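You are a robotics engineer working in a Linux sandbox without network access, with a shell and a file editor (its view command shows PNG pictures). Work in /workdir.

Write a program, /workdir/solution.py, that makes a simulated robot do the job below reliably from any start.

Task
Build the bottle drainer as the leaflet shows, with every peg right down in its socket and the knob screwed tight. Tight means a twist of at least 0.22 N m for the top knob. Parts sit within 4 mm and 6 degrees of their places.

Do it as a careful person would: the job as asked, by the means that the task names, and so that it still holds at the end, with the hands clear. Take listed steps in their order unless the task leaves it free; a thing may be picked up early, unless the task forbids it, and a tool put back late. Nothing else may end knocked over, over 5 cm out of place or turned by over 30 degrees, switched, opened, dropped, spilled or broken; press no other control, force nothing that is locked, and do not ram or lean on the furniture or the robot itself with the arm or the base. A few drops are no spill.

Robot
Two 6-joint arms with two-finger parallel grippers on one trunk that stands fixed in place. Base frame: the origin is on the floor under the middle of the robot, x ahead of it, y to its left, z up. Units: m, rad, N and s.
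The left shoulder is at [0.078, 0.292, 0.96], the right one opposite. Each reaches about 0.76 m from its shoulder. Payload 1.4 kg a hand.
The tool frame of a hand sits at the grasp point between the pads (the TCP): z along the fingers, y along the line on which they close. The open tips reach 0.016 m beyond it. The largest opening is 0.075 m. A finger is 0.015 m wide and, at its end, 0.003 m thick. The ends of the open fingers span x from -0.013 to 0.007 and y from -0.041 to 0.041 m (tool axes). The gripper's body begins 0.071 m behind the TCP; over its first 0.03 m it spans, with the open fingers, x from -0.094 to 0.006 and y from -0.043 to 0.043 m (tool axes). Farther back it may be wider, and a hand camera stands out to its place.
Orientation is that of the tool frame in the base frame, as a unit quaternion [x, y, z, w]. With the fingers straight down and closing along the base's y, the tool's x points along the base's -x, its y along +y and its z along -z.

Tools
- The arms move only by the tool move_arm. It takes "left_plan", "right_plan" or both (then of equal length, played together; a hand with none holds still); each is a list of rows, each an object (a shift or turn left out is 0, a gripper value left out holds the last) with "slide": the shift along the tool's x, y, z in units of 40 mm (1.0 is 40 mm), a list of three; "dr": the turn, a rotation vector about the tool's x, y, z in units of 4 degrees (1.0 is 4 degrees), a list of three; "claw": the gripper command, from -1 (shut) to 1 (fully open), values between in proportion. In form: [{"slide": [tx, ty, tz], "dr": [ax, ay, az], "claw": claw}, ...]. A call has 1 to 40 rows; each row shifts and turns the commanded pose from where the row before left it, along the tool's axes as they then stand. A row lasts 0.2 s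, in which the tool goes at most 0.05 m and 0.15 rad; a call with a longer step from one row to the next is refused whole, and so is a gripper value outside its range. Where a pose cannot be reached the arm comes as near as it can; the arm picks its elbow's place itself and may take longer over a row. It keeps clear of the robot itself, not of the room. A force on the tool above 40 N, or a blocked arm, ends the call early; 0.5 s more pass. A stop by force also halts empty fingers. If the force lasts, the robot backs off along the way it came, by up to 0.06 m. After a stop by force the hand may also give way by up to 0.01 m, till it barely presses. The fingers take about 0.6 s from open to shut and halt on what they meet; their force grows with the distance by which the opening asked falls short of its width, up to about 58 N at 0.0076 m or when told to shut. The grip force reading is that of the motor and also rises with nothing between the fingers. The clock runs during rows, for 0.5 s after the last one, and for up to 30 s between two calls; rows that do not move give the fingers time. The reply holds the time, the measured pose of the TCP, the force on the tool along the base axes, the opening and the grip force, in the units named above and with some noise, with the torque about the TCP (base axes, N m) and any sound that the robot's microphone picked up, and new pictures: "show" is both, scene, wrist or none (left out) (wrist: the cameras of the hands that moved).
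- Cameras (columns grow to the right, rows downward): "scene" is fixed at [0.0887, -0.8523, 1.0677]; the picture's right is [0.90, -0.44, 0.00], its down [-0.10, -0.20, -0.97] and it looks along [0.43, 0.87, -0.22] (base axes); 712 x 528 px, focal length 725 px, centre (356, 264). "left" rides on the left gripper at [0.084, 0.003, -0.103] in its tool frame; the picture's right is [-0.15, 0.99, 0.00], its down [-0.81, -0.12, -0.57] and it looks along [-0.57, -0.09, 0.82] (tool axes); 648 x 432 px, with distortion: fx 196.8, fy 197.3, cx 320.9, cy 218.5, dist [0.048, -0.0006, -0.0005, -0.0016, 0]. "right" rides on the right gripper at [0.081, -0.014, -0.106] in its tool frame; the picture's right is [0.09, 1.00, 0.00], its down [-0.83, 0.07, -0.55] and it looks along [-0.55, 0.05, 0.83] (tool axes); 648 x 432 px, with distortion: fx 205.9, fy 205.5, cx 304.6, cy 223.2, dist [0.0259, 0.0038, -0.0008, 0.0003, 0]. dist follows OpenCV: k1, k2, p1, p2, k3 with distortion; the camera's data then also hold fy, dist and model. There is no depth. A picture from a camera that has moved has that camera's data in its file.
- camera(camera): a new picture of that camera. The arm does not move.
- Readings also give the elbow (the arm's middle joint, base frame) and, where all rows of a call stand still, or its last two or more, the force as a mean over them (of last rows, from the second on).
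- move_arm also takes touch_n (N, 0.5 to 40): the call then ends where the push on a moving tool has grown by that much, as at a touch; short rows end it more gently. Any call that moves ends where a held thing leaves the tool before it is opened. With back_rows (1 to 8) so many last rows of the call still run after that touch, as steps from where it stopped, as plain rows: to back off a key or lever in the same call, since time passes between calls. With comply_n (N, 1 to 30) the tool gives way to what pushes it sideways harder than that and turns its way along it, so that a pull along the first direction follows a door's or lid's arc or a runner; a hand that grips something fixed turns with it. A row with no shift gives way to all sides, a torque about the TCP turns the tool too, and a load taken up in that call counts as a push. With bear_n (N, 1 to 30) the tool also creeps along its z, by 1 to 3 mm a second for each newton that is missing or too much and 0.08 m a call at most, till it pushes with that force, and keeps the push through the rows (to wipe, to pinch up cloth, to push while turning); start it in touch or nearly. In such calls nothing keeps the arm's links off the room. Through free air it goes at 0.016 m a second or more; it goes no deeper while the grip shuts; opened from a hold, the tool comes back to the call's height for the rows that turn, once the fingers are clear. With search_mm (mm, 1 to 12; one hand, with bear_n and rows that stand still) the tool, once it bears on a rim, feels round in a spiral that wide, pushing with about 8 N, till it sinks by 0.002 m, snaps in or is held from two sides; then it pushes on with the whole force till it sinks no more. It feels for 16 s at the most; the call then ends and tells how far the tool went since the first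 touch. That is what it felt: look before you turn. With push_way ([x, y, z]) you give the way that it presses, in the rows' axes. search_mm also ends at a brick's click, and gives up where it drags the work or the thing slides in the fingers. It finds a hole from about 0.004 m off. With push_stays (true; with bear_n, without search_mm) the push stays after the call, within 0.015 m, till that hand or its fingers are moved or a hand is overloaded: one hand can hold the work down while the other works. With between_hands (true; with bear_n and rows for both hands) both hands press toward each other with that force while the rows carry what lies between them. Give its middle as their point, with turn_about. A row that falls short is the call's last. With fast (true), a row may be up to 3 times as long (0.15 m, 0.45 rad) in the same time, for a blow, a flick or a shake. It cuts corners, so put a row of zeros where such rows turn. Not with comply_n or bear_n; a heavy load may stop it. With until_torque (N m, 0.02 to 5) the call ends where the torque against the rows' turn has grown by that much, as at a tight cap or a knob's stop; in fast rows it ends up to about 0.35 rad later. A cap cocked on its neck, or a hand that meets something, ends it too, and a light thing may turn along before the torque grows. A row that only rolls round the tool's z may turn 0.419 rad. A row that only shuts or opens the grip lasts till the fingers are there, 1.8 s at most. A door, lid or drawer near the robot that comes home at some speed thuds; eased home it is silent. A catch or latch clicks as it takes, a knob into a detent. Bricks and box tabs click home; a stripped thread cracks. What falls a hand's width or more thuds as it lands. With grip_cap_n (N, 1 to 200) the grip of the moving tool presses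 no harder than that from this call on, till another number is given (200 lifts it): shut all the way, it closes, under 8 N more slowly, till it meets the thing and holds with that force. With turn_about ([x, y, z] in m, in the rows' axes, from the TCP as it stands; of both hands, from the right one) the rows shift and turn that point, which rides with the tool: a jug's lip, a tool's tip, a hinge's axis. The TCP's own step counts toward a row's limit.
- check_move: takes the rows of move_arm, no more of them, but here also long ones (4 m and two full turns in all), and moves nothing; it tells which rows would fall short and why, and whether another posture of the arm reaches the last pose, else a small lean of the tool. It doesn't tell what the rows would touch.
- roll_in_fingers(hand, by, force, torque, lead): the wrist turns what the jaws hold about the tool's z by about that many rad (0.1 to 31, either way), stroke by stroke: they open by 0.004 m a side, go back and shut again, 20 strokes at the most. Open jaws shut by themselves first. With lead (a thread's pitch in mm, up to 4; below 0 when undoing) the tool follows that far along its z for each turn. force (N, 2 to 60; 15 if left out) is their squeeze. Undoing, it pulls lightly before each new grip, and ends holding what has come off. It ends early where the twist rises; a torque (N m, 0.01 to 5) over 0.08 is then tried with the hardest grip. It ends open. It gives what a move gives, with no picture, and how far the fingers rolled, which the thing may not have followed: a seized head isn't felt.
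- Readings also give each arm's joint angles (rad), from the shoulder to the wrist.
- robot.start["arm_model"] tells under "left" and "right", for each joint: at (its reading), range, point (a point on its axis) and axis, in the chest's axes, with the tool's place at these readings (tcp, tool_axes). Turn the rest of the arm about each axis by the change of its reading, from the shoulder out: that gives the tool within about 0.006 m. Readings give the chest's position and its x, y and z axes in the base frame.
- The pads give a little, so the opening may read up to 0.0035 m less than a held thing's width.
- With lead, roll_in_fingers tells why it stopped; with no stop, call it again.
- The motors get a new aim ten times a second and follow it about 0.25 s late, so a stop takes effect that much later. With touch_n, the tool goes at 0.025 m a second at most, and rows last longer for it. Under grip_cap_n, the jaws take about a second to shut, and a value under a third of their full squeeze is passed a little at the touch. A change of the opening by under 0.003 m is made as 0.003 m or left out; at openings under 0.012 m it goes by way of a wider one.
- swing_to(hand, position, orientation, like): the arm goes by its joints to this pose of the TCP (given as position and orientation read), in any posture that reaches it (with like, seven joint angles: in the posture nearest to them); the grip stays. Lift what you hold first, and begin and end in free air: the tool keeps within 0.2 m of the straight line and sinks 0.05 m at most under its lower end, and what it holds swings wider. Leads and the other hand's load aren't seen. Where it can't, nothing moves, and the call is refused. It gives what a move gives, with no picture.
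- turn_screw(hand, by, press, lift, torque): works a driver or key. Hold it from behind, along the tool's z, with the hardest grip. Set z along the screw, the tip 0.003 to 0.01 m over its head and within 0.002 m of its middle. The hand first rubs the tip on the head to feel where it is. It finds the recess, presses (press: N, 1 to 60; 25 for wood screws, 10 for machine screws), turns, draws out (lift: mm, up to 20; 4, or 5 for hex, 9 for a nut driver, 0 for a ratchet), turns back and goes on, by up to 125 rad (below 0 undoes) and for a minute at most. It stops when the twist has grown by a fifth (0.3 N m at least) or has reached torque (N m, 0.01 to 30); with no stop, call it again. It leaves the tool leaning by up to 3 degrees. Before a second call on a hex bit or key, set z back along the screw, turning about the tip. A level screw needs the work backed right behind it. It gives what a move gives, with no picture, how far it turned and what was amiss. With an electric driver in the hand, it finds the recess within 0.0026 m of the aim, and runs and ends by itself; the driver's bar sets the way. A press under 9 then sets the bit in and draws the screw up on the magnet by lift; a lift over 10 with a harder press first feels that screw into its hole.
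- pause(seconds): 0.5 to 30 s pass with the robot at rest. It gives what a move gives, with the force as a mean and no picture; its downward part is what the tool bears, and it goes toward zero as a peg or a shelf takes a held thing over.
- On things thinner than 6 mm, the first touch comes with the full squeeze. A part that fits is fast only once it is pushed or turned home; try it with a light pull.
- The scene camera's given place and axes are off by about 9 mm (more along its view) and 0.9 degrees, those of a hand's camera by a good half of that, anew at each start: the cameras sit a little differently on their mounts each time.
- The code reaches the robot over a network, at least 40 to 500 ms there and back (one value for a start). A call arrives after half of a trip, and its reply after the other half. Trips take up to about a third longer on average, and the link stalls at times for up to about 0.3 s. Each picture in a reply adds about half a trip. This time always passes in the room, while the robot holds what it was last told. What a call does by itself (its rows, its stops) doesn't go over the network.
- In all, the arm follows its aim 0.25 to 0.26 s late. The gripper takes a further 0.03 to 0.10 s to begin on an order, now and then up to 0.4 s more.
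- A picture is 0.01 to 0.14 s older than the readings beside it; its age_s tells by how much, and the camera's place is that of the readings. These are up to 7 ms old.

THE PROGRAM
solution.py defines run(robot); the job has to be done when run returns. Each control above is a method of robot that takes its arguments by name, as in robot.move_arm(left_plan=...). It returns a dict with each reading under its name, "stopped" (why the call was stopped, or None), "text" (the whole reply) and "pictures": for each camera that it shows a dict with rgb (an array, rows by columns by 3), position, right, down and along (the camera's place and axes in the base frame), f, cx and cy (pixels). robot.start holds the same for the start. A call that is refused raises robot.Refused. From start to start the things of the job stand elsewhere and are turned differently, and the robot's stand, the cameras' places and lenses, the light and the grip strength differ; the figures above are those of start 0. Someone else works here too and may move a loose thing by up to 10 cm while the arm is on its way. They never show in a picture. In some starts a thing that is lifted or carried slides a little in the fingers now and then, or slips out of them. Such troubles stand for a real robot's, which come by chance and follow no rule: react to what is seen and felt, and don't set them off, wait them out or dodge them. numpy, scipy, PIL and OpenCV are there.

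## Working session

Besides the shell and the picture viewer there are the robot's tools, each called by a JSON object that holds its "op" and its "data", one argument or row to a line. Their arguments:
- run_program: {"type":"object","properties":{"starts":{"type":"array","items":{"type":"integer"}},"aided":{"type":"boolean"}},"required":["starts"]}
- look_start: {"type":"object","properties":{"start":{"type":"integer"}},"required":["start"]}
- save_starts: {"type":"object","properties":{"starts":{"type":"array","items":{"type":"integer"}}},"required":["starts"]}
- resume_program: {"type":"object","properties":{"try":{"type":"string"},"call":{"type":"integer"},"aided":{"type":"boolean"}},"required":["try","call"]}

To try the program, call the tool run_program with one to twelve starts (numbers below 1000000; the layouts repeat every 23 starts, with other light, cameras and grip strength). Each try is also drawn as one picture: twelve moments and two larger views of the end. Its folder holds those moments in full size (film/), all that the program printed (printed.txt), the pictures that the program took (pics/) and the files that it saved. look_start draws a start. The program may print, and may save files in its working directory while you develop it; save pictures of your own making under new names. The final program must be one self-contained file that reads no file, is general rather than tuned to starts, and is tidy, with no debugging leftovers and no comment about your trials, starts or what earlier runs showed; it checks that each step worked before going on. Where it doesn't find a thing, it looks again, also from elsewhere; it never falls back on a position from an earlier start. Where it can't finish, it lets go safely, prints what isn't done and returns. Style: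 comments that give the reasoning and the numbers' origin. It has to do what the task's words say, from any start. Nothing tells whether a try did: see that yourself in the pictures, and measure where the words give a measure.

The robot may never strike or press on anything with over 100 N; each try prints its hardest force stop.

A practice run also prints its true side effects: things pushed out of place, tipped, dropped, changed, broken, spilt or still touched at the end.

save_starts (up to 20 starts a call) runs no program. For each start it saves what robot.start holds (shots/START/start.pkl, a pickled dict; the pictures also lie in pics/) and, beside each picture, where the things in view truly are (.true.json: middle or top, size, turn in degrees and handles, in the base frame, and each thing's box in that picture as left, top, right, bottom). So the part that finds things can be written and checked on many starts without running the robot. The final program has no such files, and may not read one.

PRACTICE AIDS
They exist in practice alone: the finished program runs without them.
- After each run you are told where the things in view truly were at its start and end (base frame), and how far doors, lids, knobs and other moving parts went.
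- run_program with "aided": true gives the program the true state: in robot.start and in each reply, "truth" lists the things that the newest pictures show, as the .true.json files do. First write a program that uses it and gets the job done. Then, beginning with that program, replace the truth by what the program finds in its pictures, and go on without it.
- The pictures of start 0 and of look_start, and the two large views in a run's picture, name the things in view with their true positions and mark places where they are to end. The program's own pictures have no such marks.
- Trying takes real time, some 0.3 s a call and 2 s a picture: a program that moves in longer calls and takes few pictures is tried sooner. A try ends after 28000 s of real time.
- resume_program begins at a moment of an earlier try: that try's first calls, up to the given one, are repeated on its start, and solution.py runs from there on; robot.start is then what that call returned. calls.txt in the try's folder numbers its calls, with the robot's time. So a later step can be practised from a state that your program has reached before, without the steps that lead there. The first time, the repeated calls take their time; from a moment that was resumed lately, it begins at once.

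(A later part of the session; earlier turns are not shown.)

```bash
cd /workdir; ls; wc -l src/*.py; cat src/85_handle.py
```

```text
dev
old
pics
runs
shots
solution.py
src
start0
   105 src/10_geom.py
   138 src/20_shape.py
   150 src/30_parts.py
   218 src/40_view.py
   145 src/50_kin.py
   229 src/55_bodies.py
   250 src/60_scene.py
   167 src/70_arm.py
   117 src/75_space.py
   117 src/80_job.py
   332 src/85_handle.py
   165 src/88_turn.py
   208 src/90_main.py
  2341 total
# ---------------------------------------------------------------- taking and fitting parts

WAYS = np.arange(30, 390, 15) * DEG     # the ways round a part; every fourth has the pads on a hexagon's flats

# How each part is taken: the height of the grasp point, its width there, its weight in N, and the
# least, best and greatest pitch of the hand against its axis. A pitched hand lets the post pass
# the gripper's body and gives the camera a view from the side.
Grip = collections.namedtuple('Grip', 'height width weight pitches')
GRIPS = {'peg': Grip(99 * MM, 13 * MM, 0.15, (10, 20, 70)),
         'spacer': Grip(45 * MM, 32 * MM, 0.3, (30, 45, 65)),
         'knob': Grip(24 * MM, 33.4 * MM, 0.3, (15, 35, 70)),
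         'dish': Grip(178 * MM, 16 * MM, 0.0, (25, 40, 70)),
         **{name: Grip(48 * MM, 28 * MM, 1.8, (30, 50, 65)) for name in MOUTHS}}
SLACK = 15 * MM         # how much wider than a part the fingers open
ABOVE = 45 * MM         # from this far above its grasp the hand comes straight down
DOWN_ENOUGH = 2.8 * MM      # 4 mm are allowed, and the pictures tell a part's height to about 1 mm
ASIDE = mm(0, 0, 0, -2, 2)      # by try: later ones probe along the line of sight, where pictures tell least
LIFTS = np.array([shift(z * EZ) for z in (0, ABOVE / 2, ABOVE)])


class Seat:
    """Where a part belongs: its pose on the parent, and how far above that it first meets the parent."""

    def __init__(self, name, parent, local, entry):
        self.name, self.parent, self.local, self.entry = name, parent, local, entry
        self.period = 4 if name in MOUTHS else 1        # of the ways round, every so many fit
        self.sweep = 5 if name == 'knob' and entry else 0       # and by so many it is then turned in
        self.allowed = DOWN_ENOUGH + entry * (name == 'knob')   # how proud it may be when it is let go
        self.part, self.checked = None, False

    def pose(self, level):
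        """The part's pose at this height above where it first meets the parent."""
        return rigid(self.parent.pose() @ self.local @ shift(self.entry * EZ)) @ shift(level * EZ)

    @property
    def depth(self):
        return self.entry * norm(self.parent.pose()[:3, 0])

    def offset(self, thing):
        """Where a part's foot is, seen from where it first meets the parent."""
        return apply(inv(self.pose(0)), thing.pose()[:3, 3])

    def way(self, thing):
        return heading(inv(self.pose(0)) @ thing.pose())

    def hand(self, thing, level, way=None):
        """The pose of the hand that has its part at this level, turned this way round or as it is."""
        return self.pose(level) @ turn((self.way(thing) if way is None else way) * EZ) @ inv(thing.in_parent())

    def put(self, thing, way, proud):
        """Takes a part to be in this seat; the less deep a peg is, the more it can lean."""
        self.part, self.checked = thing, False
        thing.put(self.parent, self.local @ pose(rot(way * EZ), proud * EZ), np.zeros(6))
        lean = 0.7 + 0.15 * proud / MM * (thing.name == 'peg')
        sigma = spread(0.3, 4 if self.entry else 0.15, lean, 2.5 * (thing.name in MOUTHS))
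        thing.belief.loosen(thing.at, adjoint(pose(self.local[:3, :3])) * sigma)

    def receive(self, thing):
        way = self.way(thing)
        self.put(thing, way - wrap(way, 60 * DEG), self.allowed - DOWN_ENOUGH)

    @property
    def proud(self):
        """How far its part is from being right down."""
        return self.offset(self.part)[2] + self.depth

    def push(self, force):
        T = self.pose(0)
        return wrench(-force * T[:3, 2], T[:3, 3])

    def costs(self, space, grips):
        """For each grip (the hand's pose on the part), turned in 24 steps, how hard it is to fit the part."""
        levels = np.array([self.pose(z) for z in (0, 30 * MM, -min(self.depth, 42 * MM))])
        cost = space.cost(levels @ hinge(2, WAYS - WAYS[0])[:, None] @ grips[:, None, None])
        return np.max([np.roll(cost, k, 1) for k in range(self.sweep + 1)], axis=0)


Option = collections.namedtuple('Option', 'cost arm thing grip seat')


class Fitter(Crew):
    """Takes parts and fits them to their seats."""

    def __init__(self, robot):
        super().__init__(robot)
        self.tries = 0      # how often the held part has been offered to a seat
        self.over = None    # the seat that it last left or was brought to

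    def opening(self, name):
        return GRIPS[name].width * self.table.scale + SLACK

    def grips(self, name):
        """The hand's poses on a part, by kind and by way round, and what speaks against each."""
        least, best, most = GRIPS[name].pitches
        # Holding a broad part with only the fingers' ends gains some reach.
        pitch, short = np.array(list(itertools.product(
            range(least, most + 1, 5), mm(0, 9, 14) if GRIPS[name].width > 20 * MM else (0,)))).T[..., None]
        poses = shift(GRIPS[name].height * self.table.scale * EZ) @ slant(WAYS, pitch * DEG)
        poses[..., 3] -= short[..., None] * poses[..., 2]
        askew = {'dish': (0, np.inf, np.inf, np.inf), **dict.fromkeys(MOUTHS, (0, 0.7, np.inf, 0.7))}.get(name, 0)
        return poses, ((pitch - best) / 30) ** 2 + (short / (10 * MM)) ** 4 + np.resize(askew, len(WAYS))

    def taking(self, arm, thing, ignore=()):
        """How hard each grip is to reach on a thing where it is."""
        grips, against = self.grips(thing.name)
        space = Space(self.scene, arm, self.opening(thing.name), [thing, *ignore], alone=True)
        return against + space.cost(LIFTS @ rigid(thing.pose()) @ grips[:, :, None])

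    def options(self, things, seats, ignore=()):
        """For each seat, the easiest way to bring one of these things to it."""
        grips, best = self.grips(things[0].name)[0], {}
        for arm in self.arms:
            taking = np.array([self.taking(arm, thing, ignore) for thing in things])
            space = Space(self.scene, arm, self.opening(things[0].name), [*things, *ignore], alone=True)
            for seat in seats if np.isfinite(taking.min()) else ():
                fitting = seat.costs(space, grips[:, 0]).reshape(len(grips), -1, seat.period).min(1)
                cost = taking + np.tile(fitting, len(WAYS) // seat.period) + 0.3 * self.parked(arm)
                k, i, j = np.unravel_index(cost.argmin(), cost.shape)
                if seat not in best or cost.min() < best[seat].cost:
                    best[seat] = Option(cost.min(), arm, things[k], grips[i, j], seat)
        return [best.get(seat, Option(np.inf, None, None, None, seat)) for seat in seats]

    def grasp(self, arm, thing, grip, way_in=EZ):
        """Comes down on a thing, guided by the hand's camera, and shuts the fingers on it."""
        def hand_at(lift):
            return shift(lift * way_in) @ rigid(thing.pose()) @ grip

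        self.park(self.other(arm))
        self.go(arm, arm.hand.solve(hand_at(ABOVE)), self.opening(thing.name))
        self.confirm(arm, thing, hand_at)
        arm.way_out = arm.hand.pose()
        arm.slide(hand_at(0), free=True)
        self.close_in(arm, thing, hand_at)

    def confirm(self, arm, thing, hand_at):
        planned = hand_at(0)
        view = self.look(arm)
        there = self.scene.located(thing) and self.scene.shows(view, thing, 0.3) is not False
        moved = norm((hand_at(0) - planned)[:3, 3]) > 10 * MM or norm(rotvec(hand_at(0) @ inv(planned))) > 0.2
        if not there and not moved and (thing.lying or thing.parent in self.scene.racks and not thing.parent.lost):
            thing.fall()
        if moved or not there:
            raise Trouble(f'the {thing.name} is not where it was')

    def close_in(self, arm, thing, hand_at):
        """Shuts the fingers once a picture shows them to stand right."""
        for _ in range(5):
            self.confirm(arm, thing, hand_at)
            log(1, '   at grasp', ((inv(hand_at(0)) @ arm.hand.pose())[:3, 3] * 1e3).round(1))
            if norm((hand_at(0) - arm.hand.pose())[:3, 3]) < 3.5 * MM:
                return self.shut(arm, thing)
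            arm.slide(hand_at(12 * MM), free=True)
            arm.slide(hand_at(0), free=True)
        raise Trouble(f'the hand does not settle on the {thing.name}')

    def shut(self, arm, thing):
        arm.jaws(0)
        log(1, '   shut', arm.hand.gap, round(GRIPS[thing.name].width * self.table.scale, 4))
        if not self.holds(arm, thing):
            raise Trouble(f'the fingers missed the {thing.name}')

    def holds(self, arm, thing):
        # The pads give by up to 3.5 mm, and a hub is 4 mm wider over its corners.
        return abs(arm.hand.gap - GRIPS[thing.name].width * self.table.scale) < 5 * MM

    def take(self, arm, thing, grip, way_in=EZ):
        self.grasp(arm, thing, grip, way_in)
        root = self.scene.root(thing)
        self.tries, self.over = 0, Seat(thing.name, thing.parent, thing.in_parent(), 0)
        thing.pass_to(arm.hand)
        # Shutting fingers bring a part to their middle and set its axis along their pads.
        T, point = thing.local, GRIPS[thing.name].height * self.table.scale * EZ
        R = swing(T[:3, 2], T[:3, 2] * [1, 0, 1]) @ T[:3, :3]
        if thing.name in MOUTHS:
            R = R @ rot(wrap(np.arctan2(R[1, 1], R[1, 0]), 60 * DEG) * EZ)
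        thing.local = pose(R, apply(T, point) * [1, 0, 1] - R @ point)
        self.doubt(thing, GRIPPED)
        if root is not thing:
            root.loosen(spread(2, 0, 0, 2))
        arm.bear(GRIPS[thing.name].weight * self.table.scale ** 3)

    def lift(self, arm, thing, height=ABOVE):
        arm.way_out = shift(height * EZ) @ arm.hand.pose()
        self.back_off(arm)
        self.watch(arm, thing)

    def doubt(self, thing, sigma):
        """Allows for a held part having moved between the pads; a hub can also roll from flats to corners."""
        thing.loosen(sigma, pivot=np.zeros(3))
        if thing.name in MOUTHS:
            self.scene.belief.loosen(thing.at, 5 * sigma[3] * np.r_[0, 0, 0, thing.in_parent()[:3, 2]][:, None])

    def watch(self, arm, thing, over=None):
        """Looks how a part sits in the fingers, and at whatever else is in view."""
        if not self.holds(arm, thing):
            raise Trouble(f'the {thing.name} slipped out of the fingers')
        self.doubt(thing, 0.3 * GRIPPED * [1, 1, 1, 1, 2.5 if thing.name == 'peg' and self.tries < 2 else 1, 1])
        view, was = arm.view(), thing.in_parent()
        if over in (self.scene.green, self.scene.red) and self.tries < 2:
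            self.scene.find_tip(view, thing)
        before = self.scene.belief.save()
        self.look(arm, view)
        if thing.name in MOUTHS or self.tries < 2:
            self.scene.second_try(view, before, [thing], lambda: self.doubt(thing, SLID))
        # Only a hub has edges enough for one camera to tell how it has slid.
        change = thing.in_parent() @ inv(was)
        slid = thing.name not in MOUTHS and (norm(change[:3, 3]) > 2.5 * MM or norm(rotvec(change)) > 4 * DEG)
        if self.tries < 2 and (slid or self.scene.shows(view, thing, 0.3) is False):
            thing.put(arm.hand, was, GRIPPED, pivot=np.zeros(3))
            self.tries = 1
            raise Trouble(f'the {thing.name} may have slid in the fingers')

    def cross_check(self, arm, thing):
        """Shows a held part to the other hand's camera, midway between the arms.

        Its own hand's camera lies in the plane in which it slides and pivots, and so hardly sees how.
        """
        other, was = self.other(arm), thing.in_parent()
        x, z, pitch = np.array(list(itertools.product((0.3, 0.36, 0.42), (0.92, 1.0, 1.08, 1.16), (20, 35, 50)))).T
        poses = slant(arm.side * 50 * DEG, pitch * DEG)
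        poses[:, :3, 3] = np.c_[x, 0 * x, z]
        self.park(other)
        cost = Space(self.scene, arm).cost(poses[:, None], 29 * MM) + 3 * z
        self.go(arm, arm.hand.solve(poses[cost.argmin()]))
        self.go(other, Space(self.scene, other).viewpoint(other.camera, thing.middle, 0.22, 25 * DEG))

        def pivoted(angle_):
            thing.put(arm.hand, turn(angle_ * EY) @ was, np.zeros(6))
            self.doubt(thing, SLID)

        self.doubt(thing, SLID)
        fit = self.scene.likeliest(self.look(other), thing, np.arange(-30, 31, 10) * DEG, pivoted, 15)
        log(1, '   crossed', round(fit.score, 2), round(fit.seen.sum()), ((thing.in_parent() @ inv(was))[:3, 3] * 1e3).round(1), (rotvec(thing.in_parent() @ inv(was)) / DEG).round(1))
        if fit.score < enough(thing):
            thing.put(arm.hand, was, GRIPPED, pivot=np.zeros(3))
        self.look(arm)

    def enter(self, arm, thing, seat):
        """Brings a held part over its seat, lines it up by eye and leads it in.

        The arm comes to rest a millimetre or two off, by chance. So the part goes down in small steps:
        the first ones teach the arm its lag, and each of the last is another chance at a light force.
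        """
        def hand_at(level, twist=0.0):
            return seat.hand(thing, level, way + twist) @ shift(aside)

        def sinks(level, twist=0.0):
            arm.slide(hand_at(level, twist), 2.5 * MM)
            log(1, '   in', (seat.offset(thing) * 1e3).round(1), (rotvec(inv(seat.pose(0) @ turn(way * EZ)) @ rigid(thing.pose())) / DEG).round(1), arm.force)
            return seat.offset(thing)[2] < level + 4.5 * MM and norm(seat.offset(thing)[:2]) < 6 * MM

        space = Space(self.scene, arm, self.opening(thing.name), [thing], alone=True)
        cost = seat.costs(space, inv(thing.in_parent())[None])[0, ::seat.period]
        way, aside = WAYS[cost.argmin() * seat.period] - WAYS[0], ASIDE[self.tries % len(ASIDE)] * EX
        self.over = seat
        self.park(self.other(arm))
        self.go(arm, arm.hand.solve(hand_at(30 * MM)))
        self.watch(arm, thing)
        log(1, '   at 30', (seat.offset(thing) * 1e3).round(1))
        arm.way_out = hand_at(30 * MM)
        arm.slide(hand_at(10 * MM), 4 * MM, free=True)
        self.watch(arm, thing, seat.parent)
        log(1, '   at 10', (seat.offset(thing) * 1e3).round(1))
        for level in mm(7, 4.5, 2.5, 1.5, 1):
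            arm.slide(hand_at(level), 2.5 * MM, free=level > 2 * MM)
            log(1, '   near', (seat.offset(thing) * 1e3).round(1))
            if level < 3 * MM and norm(seat.offset(thing)[:2]) < 1.3 * MM + norm(aside):
                break
        if seat.entry > 10 * MM and not [sinks(level) for level in mm(-2.5, -4, -5.5, -8)][-1]:
            self.scene.root(seat.parent).loosen(spread(1, 0, 0, 1))
            raise Trouble(f'the {thing.name} did not go in')
        if thing.name in MOUTHS and seat.entry:
            taper = (HEX_TOP - POST) * self.table.scale
            for twist in (0, 0, 4, -4, 8, -8, 13, -13, 19, -19):
                if sinks(taper - 10 * MM, twist * DEG):
                    return
                sinks(taper + 10 * MM)
                self.watch(arm, thing)
            raise Trouble(f'the {thing.name} does not pass onto the hexagon')

    def press_home(self, arm, thing, seat):
        """Pushes a peg in, harder and harder, till it is down."""
        # Aiming 3 mm ahead adds up to 8 N; from about 30 N on the peg slides between the pads.
        force, way = 4, seat.way(thing)
        while force < 26:
            before = seat.offset(thing)[2]
            arm.slide(seat.hand(thing, before - 3 * MM, way), MM, wrenches=seat.push(force))
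            *aside, level = seat.offset(thing)
            log(1, '   push', force, (seat.offset(thing) * 1e3).round(1), round(seat.depth * 1e3, 1), (arm.force @ seat.pose(0)[:3, :3]).round(1))
            if np.hypot(*aside) > 12 * MM or force < 15 and level < -seat.depth - 8 * MM:
                raise Trouble('the peg has missed its socket')
            if force >= 10 and level < -seat.depth and (level > before - MM or force >= 19):
                return
            force += 3 * (level > before - 5 * MM)

    def lower(self, arm, thing, seat):
        """Leads a part down the post as far as the open hand has room."""
        poses = np.array([seat.hand(thing, -z) for z in np.linspace(min(30 * MM, seat.depth), seat.depth, 50)])
        q, space = arm.hand.solve(poses), Space(self.scene, arm, self.opening(thing.name), [thing])
        barred = (arm.hand.leeway(q) < 0.03) | ~(space.clearance(np.nan_to_num(q)) > 4 * MM)
        arm.slide(poses[max(0, np.argmax(np.r_[barred, True]) - 1)])
        log(1, '   lowered', (seat.offset(thing) * 1e3).round(1), round(seat.depth * 1e3, 1), arm.force)

    def release(self, arm, thing, seat):
        """Lets a part go in its seat, looks how it has settled, and draws the hand off it."""
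        arm.way_out = shift(max(ABOVE, -20 * MM - seat.offset(thing)[2]) * seat.pose(0)[:3, 2]) @ arm.hand.pose()
        arm.bear(0)
        seat.receive(thing)
        arm.jaws(self.opening(thing.name))
        self.scene.root(thing).loosen(spread(1.5, 0, 0, 1.5))
        view = self.look(arm)
        compare(self)
        seat.checked = not seat.entry or self.gauge(view, seat) < seat.allowed
        self.back_off(arm)

    def gauge(self, view, seat):
        """How far a view shows a part to be from right down; inf if it isn't there, NaN if the view can't tell."""
        thing, was = seat.part, (seat.part.local, self.scene.belief.save())
        way = seat.way(thing)
        # A peg's sides fit at any depth, and only its end tells, so each depth is tried.
        for deepest in sorted({SOCKET, max(SOCKET, seat.entry)}):
            fit = self.scene.likeliest(view, thing, np.arange(0, deepest, 5 * MM), lambda z: seat.put(thing, way, z), 8)
            doubt = np.sqrt(np.trace(self.scene.belief.P[thing.at, thing.at][:3, :3]))
            log(1, '   proud', round(seat.proud * 1e3, 1), round(fit.score, 2), round(fit.seen.sum()), round(doubt * 1e3, 1))
            if fit.score > (0.47 if thing.name == 'peg' else 0.33) and doubt < 1.5 * MM:
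                return seat.proud
        thing.local = was[0]
        self.scene.belief.restore(was[1])
        # Where there is no such part, chance gives up to a quarter of its edges.
        return np.inf if fit.seen.sum() > 15 and fit.score < 0.3 else np.nan
```

```bash
cd /workdir; cat src/90_main.py; cat src/88_turn.py
```

```text
# ---------------------------------------------------------------- the job

class Job(Turner):
    """Works through the leaflet's steps; each step goes on from whatever state a mishap has left."""

    def __init__(self, robot):
        super().__init__(robot)
        scene = self.scene
        self.stack = {part: Seat(part.name, self.dish, shift((BOSS + k * STACK) * EZ), POST - BOSS - k * STACK)
                      for k, part in enumerate([scene.green, scene.spacer, scene.red, scene.knob])}
        self.sockets = {hub: [Seat('peg', hub, T @ shift(-SOCKET * EZ), SOCKET) for T in MOUTHS[hub.name]]
                        for hub in (scene.green, scene.red)}
        self.spots = []     # places on the table from which parts were taken
        self.home = None    # where the dish is meant to stand

    def steps(self):
        def part(thing):
            return [(f'fit the {thing.name}', lambda: self.fill([self.stack[thing]], 1))]

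        def pegs(hub):
            return [(f'fit peg {n} in the {hub.name}', functools.partial(self.fill, self.sockets[hub], n))
                    for n in range(1, 7)] + [
                (f'look over the {hub.name}', lambda: self.inspect(hub)),
                (f'get every peg of the {hub.name} right down', lambda: self.fill(self.sockets[hub], 6))]

        scene = self.scene
        return [('raise the hands', self.wake), ('look over the table', self.survey), ('find the post', self.find_key),
                *part(scene.green), *pegs(scene.green), *part(scene.spacer), *part(scene.red), *part(scene.knob),
                ('screw the knob tight', lambda: self.tighten(self.stack[scene.knob])), *pegs(scene.red)]

    def held(self):
        return next(((arm, t) for arm in self.arms for t in self.scene.things if t.parent is arm.hand), None)

    def loose(self, name):
        return [t for t in self.scene.things if t.name == name and not t.rides_on(self.dish)]

    def in_the_way(self, pegs):
        """Those of the pegs that keep the hands from a part that comes later."""
        for part, seat in reversed(self.stack.items()):
            if part.parent is self.table:
                (now,), (free,) = self.options([part], [seat], [self.dish]), self.options([part], [seat], [self.dish, *pegs])
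                log(1, '   way', part.name, round(now.cost, 1), round(free.cost, 1))
                if now.cost > free.cost + 2:
                    space = Space(self.scene, free.arm, self.opening(part.name))
                    balls = space.spheres(free.arm.hand.solve(LIFTS @ rigid(part.pose()) @ free.grip))
                    return [p for p in pegs if gaps(balls, p.shape.placed(p.pose()), 0.03).min() < 12 * MM]
        return []

    def fetch(self, seats):
        """Takes a part for one of these seats, after turning or shifting the drainer if need be."""
        scene = self.scene
        for moves_left in range(4, -1, -1):
            self.seek([self.dish])
            self.seek(self.loose(seats[0].name))
            things = [t for t in self.loose(seats[0].name) if scene.located(t)]
            if seats[0].name == 'peg':
                things = self.in_the_way(things) or things
            options = self.options(things, seats)
            best = min(options, key=lambda option: option.cost)
            log(1, '   costs', [round(o.cost, 1) for o in options], best.arm and (best.arm.name, round(np.arccos(-best.grip[2, 2]) / DEG)))
            change = moves_left and best.cost > 1.6 and self.better_place(things, seats, best.cost)
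            if not change:
                break
            spin, move = change
            here = self.dish.pose()[:3, 3]
            if self.home is None or move.any() or norm(self.home - here) > 0.025:
                self.home = here + move
            handle = next(t for t in (scene.knob, scene.red, self.dish) if t.rides_on(self.dish))
            self.shove(handle, max(spin, -STROKE), (self.home - here) * [1, 1, 0])
        if np.isinf(best.cost):
            raise Trouble(f'no hand can bring the {things[0].name} to its seat')
        if best.thing.parent is self.table:
            self.spots.append(best.thing.in_parent())
        self.take(best.arm, best.thing, best.grip)
        self.lift(best.arm, best.thing)

    def easiest(self, arm, thing, seats):
        """Of these seats, the one to which a part is brought most easily as it is held; None if to none."""
        space = Space(self.scene, arm, self.opening(thing.name), [thing], alone=True)
        costs = [seat.costs(space, inv(thing.in_parent())[None])[0, ::seat.period].min() for seat in seats]
        return seats[np.argmin(costs)] if np.isfinite(costs).any() else None

    def set_down(self):
        """Puts a held part back: a peg into a rack, anything else where a part has stood."""
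        if not self.held():
            return
        arm, thing = self.held()
        if thing.name == 'peg':
            seats = [Seat('peg', rack, T, RACK_TOP - T[2, 3]) for rack in self.scene.racks for T in RACK_HOLES]
        else:
            seats = [Seat(thing.name, self.table, T, 0) for T in self.spots]
        seat = self.easiest(arm, thing, [seat for seat in seats if self.vacant(seat, thing)])
        if not seat:
            raise Trouble(f'there is no place to put the {thing.name} down')
        self.enter(arm, thing, seat)
        self.lower(arm, thing, seat)
        self.release(arm, thing, seat)

    def vacant(self, seat, thing):
        solids = merge(t.shape.placed(t.pose()) for t in self.scene.known() if t not in (thing, seat.parent))
        return gaps(carry(seat.pose(0), thing.shape.balls), solids, 0.01).min() > 5 * MM

    def fill(self, seats, count):
        """Fits parts till so many of these seats are filled, and checks that each is right down."""
        while True:
            if not self.held():
                for seat in seats:
                    self.settle(seat)
            free = [seat for seat in seats if not seat.part]
            if len(seats) - len(free) >= count:
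                return
            if not self.held():
                self.fetch(free)
            arm, thing = self.held()
            if self.tries and thing.name not in MOUTHS:
                self.cross_check(arm, thing)
            self.tries += 1
            seat = self.easiest(arm, thing, free)
            if not seat or self.tries >= len(ASIDE):
                self.set_down()
                raise Trouble(f"the {thing.name} couldn't be fitted as it sat in the fingers")
            self.enter(arm, thing, seat)
            {'peg': self.press_home, 'knob': self.start_knob}.get(thing.name, self.lower)(arm, thing, seat)
            self.release(arm, thing, seat)

    def settle(self, seat):
        """Looks till one view shows a part right down or three show that it isn't; then takes hold of it again."""
        thing, heights = seat.part, []
        if not thing or seat.checked:
            return
        point = apply(thing.pose(), GRIPS[thing.name].height * EZ)
        for aside, arm in itertools.product((0, 40, -40), self.nearest(point)):
            with contextlib.suppress(NoWay):
                height = self.gauge(self.look_at(arm, point, 0.18, 35 * DEG, aside * DEG), seat)
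                heights += [] if np.isnan(height) else [height]
            if len(heights) == 3 or min(heights, default=1) < seat.allowed:
                break
        # Where the pictures can't tell, it counts that the part was felt to go in.
        seat.checked = len(heights) < 3 or min(heights) < seat.allowed
        if seat.checked:
            return
        if np.isinf(np.median(heights)):
            seat.part = None
            thing.fall()
            raise Trouble(f'the {thing.name} is not in its seat')
        (option,) = self.options([thing], [seat])
        if np.isinf(option.cost):
            raise Trouble(f'the {thing.name} is not right down, and no hand can get at it')
        self.take(option.arm, thing, option.grip, unit(thing.pose()[:3, 2]))
        seat.part, self.over = None, seat
        if thing.name == 'peg':     # pulling it out would lift a loose hub, so it is set straight and pushed again
            self.press_home(option.arm, thing, seat)
            self.release(option.arm, thing, seat)
        else:
            self.lift(option.arm, thing, 20 * MM - seat.offset(thing)[2])
        raise Trouble(f'the {thing.name} was not right down')

    def inspect(self, hub):
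        """Gauges all of a hub's pegs once more. One camera alone sees some of them end on, or not at all."""
        point, seats = apply(hub.pose(), 0.07 * EZ), self.sockets[hub]
        for arm in self.nearest(point):
            with contextlib.suppress(NoWay):
                view = seats and self.look_at(arm, point, 0.22, 35 * DEG)
                for seat in seats:
                    seat.checked = self.gauge(view, seat) < seat.allowed
            seats = [seat for seat in seats if not seat.checked]

    def recover(self):
        """Frees the hands after a mishap; a part that is still held stays held."""
        for arm in self.arms:
            thing = next((t for t in self.scene.things if t.parent is arm.hand), None)
            if thing and not self.holds(arm, thing):
                # Over a seat it may have dropped into it; the next looks will tell.
                (self.over.receive if norm(self.over.offset(thing)[:2]) < 8 * MM else Thing.fall)(thing)
                thing = None
                arm.bear(0)
            if not thing and arm.opening == 0:
                arm.jaws(min(OPEN, arm.hand.gap + SLACK))
            self.back_off(arm)

    def persist(self, what, step, attempts=12):
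        """Tries a step till it works."""
        for attempt in range(attempts):
            try:
                keep(self, '%03d' % DBG['calls'])
                self.recover()
                step()
                log(1, 'done', what, DBG['t'])
                return True
            except (Trouble, np.linalg.LinAlgError) as why:
                print(f'Trying to {what}: {why}.')
                log(1, 'TROUBLE', what, why, 'P', DBG['n'], 'c', DBG['calls'], '<'.join(f.name for f in traceback.extract_tb(why.__traceback__)[::-1]))
        return False

    def clear_away(self):
        for arm in self.arms:
            self.park(arm)


def run(robot):
    robot = Spy(robot)  # dev
    job = Job(robot)
    steps = job.steps()
    while steps and job.persist(*steps[0]):
        steps.pop(0)
    job.persist('put down what is held', job.set_down)
    job.persist('clear the hands away', job.clear_away)
    print('Not done: ' + '; '.join(what for what, _ in steps) if steps else 'The drainer is built.')
# ---------------------------------------------------------------- turning the knob and the dish
# The hand can't point straight down at the post's height, so it can't turn the knob by its wrist
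# alone: the whole hand swings round the post instead.

STROKE = 120 * DEG      # about the most that an arm can swing round the post
STILL = np.zeros(3)
TIGHT = 0.5             # N m: the 0.22 asked for, and twice the 0.13 that the joints' friction can feign
SWAY = 20 * MM          # how far the dish is slid to and fro while it is turned
NEAREST = 0.46          # with its middle no nearer than this x, the dish is clear of the table's edge


class Turner(Fitter):
    """Screws the knob, and turns or shifts the whole drainer to bring a seat within easy reach."""

    def arc(self, T, spin, move=STILL, steps=None):
        """The poses of something that goes round the post by spin while the post shifts by move."""
        k = np.linspace(0, 1, steps or 2 + int(abs(spin) / 0.11 + norm(move) / 0.005))
        foot = shift(self.dish.pose()[:3, 3])
        about = foot @ hinge(2, k * spin) @ inv(foot)
        about[:, :3, 3] += k[:, None] * move
        return about @ T[..., None, :, :]

    def plan_swing(self, handle, spin, move=STILL):
        """The arm and the grip on the handle that suit a swing best, and the share of it that they manage."""
        grips, plans = self.grips(handle.name)[0], []
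        for arm in self.arms:
            taking = self.taking(arm, handle) + 0.3 * self.parked(arm)
            space = Space(self.scene, arm, self.opening(handle.name), self.scene.group(self.dish), alone=True)
            for share in (1, 0.75, 0.5, 0.3):
                poses = self.arc(rigid(handle.pose()) @ grips, share * spin, share * move, 5)
                cost = taking + space.cost(np.concatenate([LIFTS[-1] @ poses[:, :, -1:], poses], axis=2))
                plans.append((cost.min() - 4 * np.log(share), arm, grips.reshape(-1, 4, 4)[cost.argmin()], share))
        cost, arm, grip, share = min(plans, key=lambda plan: plan[0])
        log(1, '   swing plan', handle.name, round(spin / DEG), move, arm.name, round(cost, 1), share, round(np.arccos(-grip[2, 2]) / DEG))
        if np.isinf(cost):
            raise Trouble(f"no hand can swing the {handle.name}")
        return arm, grip, share

    def let_go(self, arm, handle, spins, moved=True):
        """Opens the fingers after a swing, and finds by which of these angles the dish has turned."""
        arm.jaws(self.opening(handle.name))
        view, yaw = arm.view(), heading(self.dish.in_parent())
        self.dish.loosen(spread(3, 0, 0, 0))
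        for hub in (self.scene.green, self.scene.red):
            if hub.parent is self.dish and moved:
                hub.loosen(spread(0.3, 0, 0.3, 2))      # the play on the hexagon
        self.scene.likeliest(view, self.dish, spins, lambda spin: self.dish.face(yaw + spin, 5 * DEG), 15)
        view = self.look(arm, view)
        log(1, '   turned', round(wrap(heading(self.dish.in_parent()) - yaw, 2 * np.pi) / DEG), self.dish.pose()[:2, 3])
        compare(self)
        return view

    def swing(self, arm, spin, wrenches):
        """Swings a hand that grips the knob round the post."""
        try:
            arm.follow(self.arc(arm.hand.pose(), spin)[1:], wrenches=wrenches)
        finally:
            arm.way_out = LIFTS[-1] @ arm.hand.pose()
        log(1, '   swung', arm.force, arm.torque, arm.hand.gap)

    def dragged(self, arm, start):
        """How far a hand that grips the drainer has shifted the post since it had this pose."""
        post = np.r_[self.dish.pose()[:2, 3], start[2, 3]]
        return (apply(arm.hand.pose() @ inv(start), post) - post) * [1, 1, 0]

    def start_knob(self, arm, knob, seat):
        """Presses the knob on the stud and turns it; then tries with a light pull whether it has caught."""
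        arm.slide(seat.hand(knob, -MM), MM, wrenches=seat.push(3))
        log(1, '   on stud', (seat.offset(knob) * 1e3).round(1), arm.force)
        self.swing(arm, -seat.sweep * 15 * DEG, seat.push(4))
        level = seat.offset(knob)[2]
        arm.slide(shift(8 * MM * EZ) @ arm.hand.pose(), 2 * MM)
        log(1, '   pulled', round((seat.offset(knob)[2] - level) * 1e3, 1), arm.force)
        if seat.offset(knob)[2] > level + 4 * MM:
            raise Trouble('the knob has not caught the thread')

    def tighten(self, seat):
        """Screws the knob down stroke by stroke, till it is so tight that the dish turns along."""
        knob = seat.part
        arm, grip, share = self.plan_swing(knob, -STROKE)
        spin, levels = -share * STROKE, []
        self.grasp(arm, knob, grip)
        while True:
            start = arm.hand.pose()
            self.swing(arm, spin, seat.push(2))
            twist = arm.torque[2]
            knob.loosen(spread(0.1, 1, 0, 0))
            if twist > 0.25:
                self.dish.local = shift(self.dragged(arm, start)) @ self.dish.local
            self.let_go(arm, knob, np.linspace(0, spin, 13 if twist > 0.25 else 1), twist > 0.25)
            levels.append(seat.proud)
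            log(1, '   knob', len(levels), round(seat.proud * 1e3, 1), twist)
            if twist > TIGHT:
                break
            # The thread takes it down by 1.25 mm a turn, through the 8 mm of the stud.
            if len(levels) * -spin > 10 * 2 * np.pi:
                raise Trouble('the knob does not get tight')
            arm.follow(self.arc(rigid(knob.pose()) @ grip, spin)[-2::-1], free=True)
            arm.way_out = LIFTS[-1] @ arm.hand.pose()
            self.close_in(arm, knob, lambda lift: shift(lift * EZ) @ rigid(knob.pose()) @ grip)
        self.back_off(arm)
        if seat.proud > 3.5 * MM:
            raise Trouble('the knob is stuck above the red hub')

    def shove(self, handle, spin, move):
        """Turns the drainer clockwise, which keeps the knob tight, and shifts it.

        The heavy dish takes 0.75 N m to turn, and at 0.5 N m the post's hexagon pries the fingers
        open. While it slides it turns much more easily, so it is walked round, to and fro.
        """
        arm, grip, share = self.plan_swing(handle, spin, move)
        spin, move = share * spin, share * move
        sway = max(SWAY * Shape.ring(12), key=lambda m: self.room(m + move / 2) - 0.1 * m[0]) * (spin != 0)
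        self.grasp(arm, handle, grip)
        stations = list(self.arc(arm.hand.pose(), spin, move, 2 + int(abs(spin) / (11 * DEG) + norm(move) / 0.02))[1:])
        lift, drag, gap = 0 if handle.name in MOUTHS else 7, 9, arm.hand.gap
        for step in range(2 * len(stations) + 4):
            start, target = arm.hand.pose(), shift(sway * (step % 2 == 0)) @ stations[0]
            way = unit((target - start)[:3, 3] * [1, 1, 0])
            arm.slide(target, 5 * MM, wrenches=wrench(drag * way + lift * EZ, target[:3, 3], 0.4 * np.sign(spin) * EZ))
            turned = turn(rotvec(arm.hand.pose() @ inv(start)) * EZ)
            self.dish.local = shift(self.dragged(arm, start)) @ self.dish.local @ turned
            arm.way_out = LIFTS[-1] @ arm.hand.pose()
            # The arm gives by 3 mm for each newton of friction that wasn't allowed for.
            short = (target - arm.hand.pose())[:3, 3] @ way
            drag = np.clip(drag + 0.6 * short / (3 * MM), 3, 20)
            log(1, '   walk', len(stations), round(short * 1e3, 1), round(drag, 1), ((arm.hand.pose() - target)[:3, 3] * 1e3).round(1), arm.force, arm.torque[2], round((arm.hand.gap - gap) * 1e3, 1))
            if arm.hand.gap < gap + 0.9 * MM and short < 6 * MM:
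                if len(stations) == 1 and (step % 2 or not spin):
                    break
                stations = stations[1:] or stations
        # Only the round knob can have slipped between the pads.
        slips = np.arange(0, -spin * (handle.name == 'knob') + DEG, 10 * DEG)
        self.let_go(arm, handle, slips)
        self.back_off(arm)

    def room(self, move):
        """The gap, up to 12 mm, that the dish would have to the things around it after a shift."""
        solids = merge(t.shape.placed(t.pose()) for t in self.scene.known() if not t.rides_on(self.dish))
        rim = np.c_[RIM * Shape.ring(48) + 0.022 * EZ, np.full(48, 3 * MM)]
        return gaps(carry(shift(move) @ self.dish.pose(), rim), solids, 12 * MM).min()

    def free_moves(self):
        """The shifts of the dish, toward the robot or aside, for which there is room."""
        x, least = self.dish.pose()[0, 3], min(8 * MM, self.room(STILL))
        for way in Shape.ring(16)[4:13]:
            for move in way * np.arange(0.02, 0.15, 0.02)[:, None]:
                if x + move[0] < min(NEAREST, x - MM) or self.room(move) < least:
                    break
                yield move

    def better_place(self, things, seats, cost):
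        """A turn (for pegs) or shift of the drainer after which the next part is much easier to fit, or None."""
        if things[0].name == 'peg':
            changes = [(-spin, STILL) for spin in np.arange(30, 360, 30) * DEG]
        else:
            changes = [(0.0, move) for move in self.free_moves()]
        here, merit = self.dish.local, []
        for spin, move in changes:
            self.dish.local = shift(move) @ here @ turn(spin * EZ)
            costs = np.array([option.cost for option in self.options(things, seats)])
            merit.append(np.exp(-costs - 0.2 * abs(spin) - 12 * norm(move)).sum() * (costs.min() < cost - 1))
        self.dish.local = here
        log(1, '   better place', np.round(merit, 2))
        return changes[np.argmax(merit)] if any(merit) else None
```

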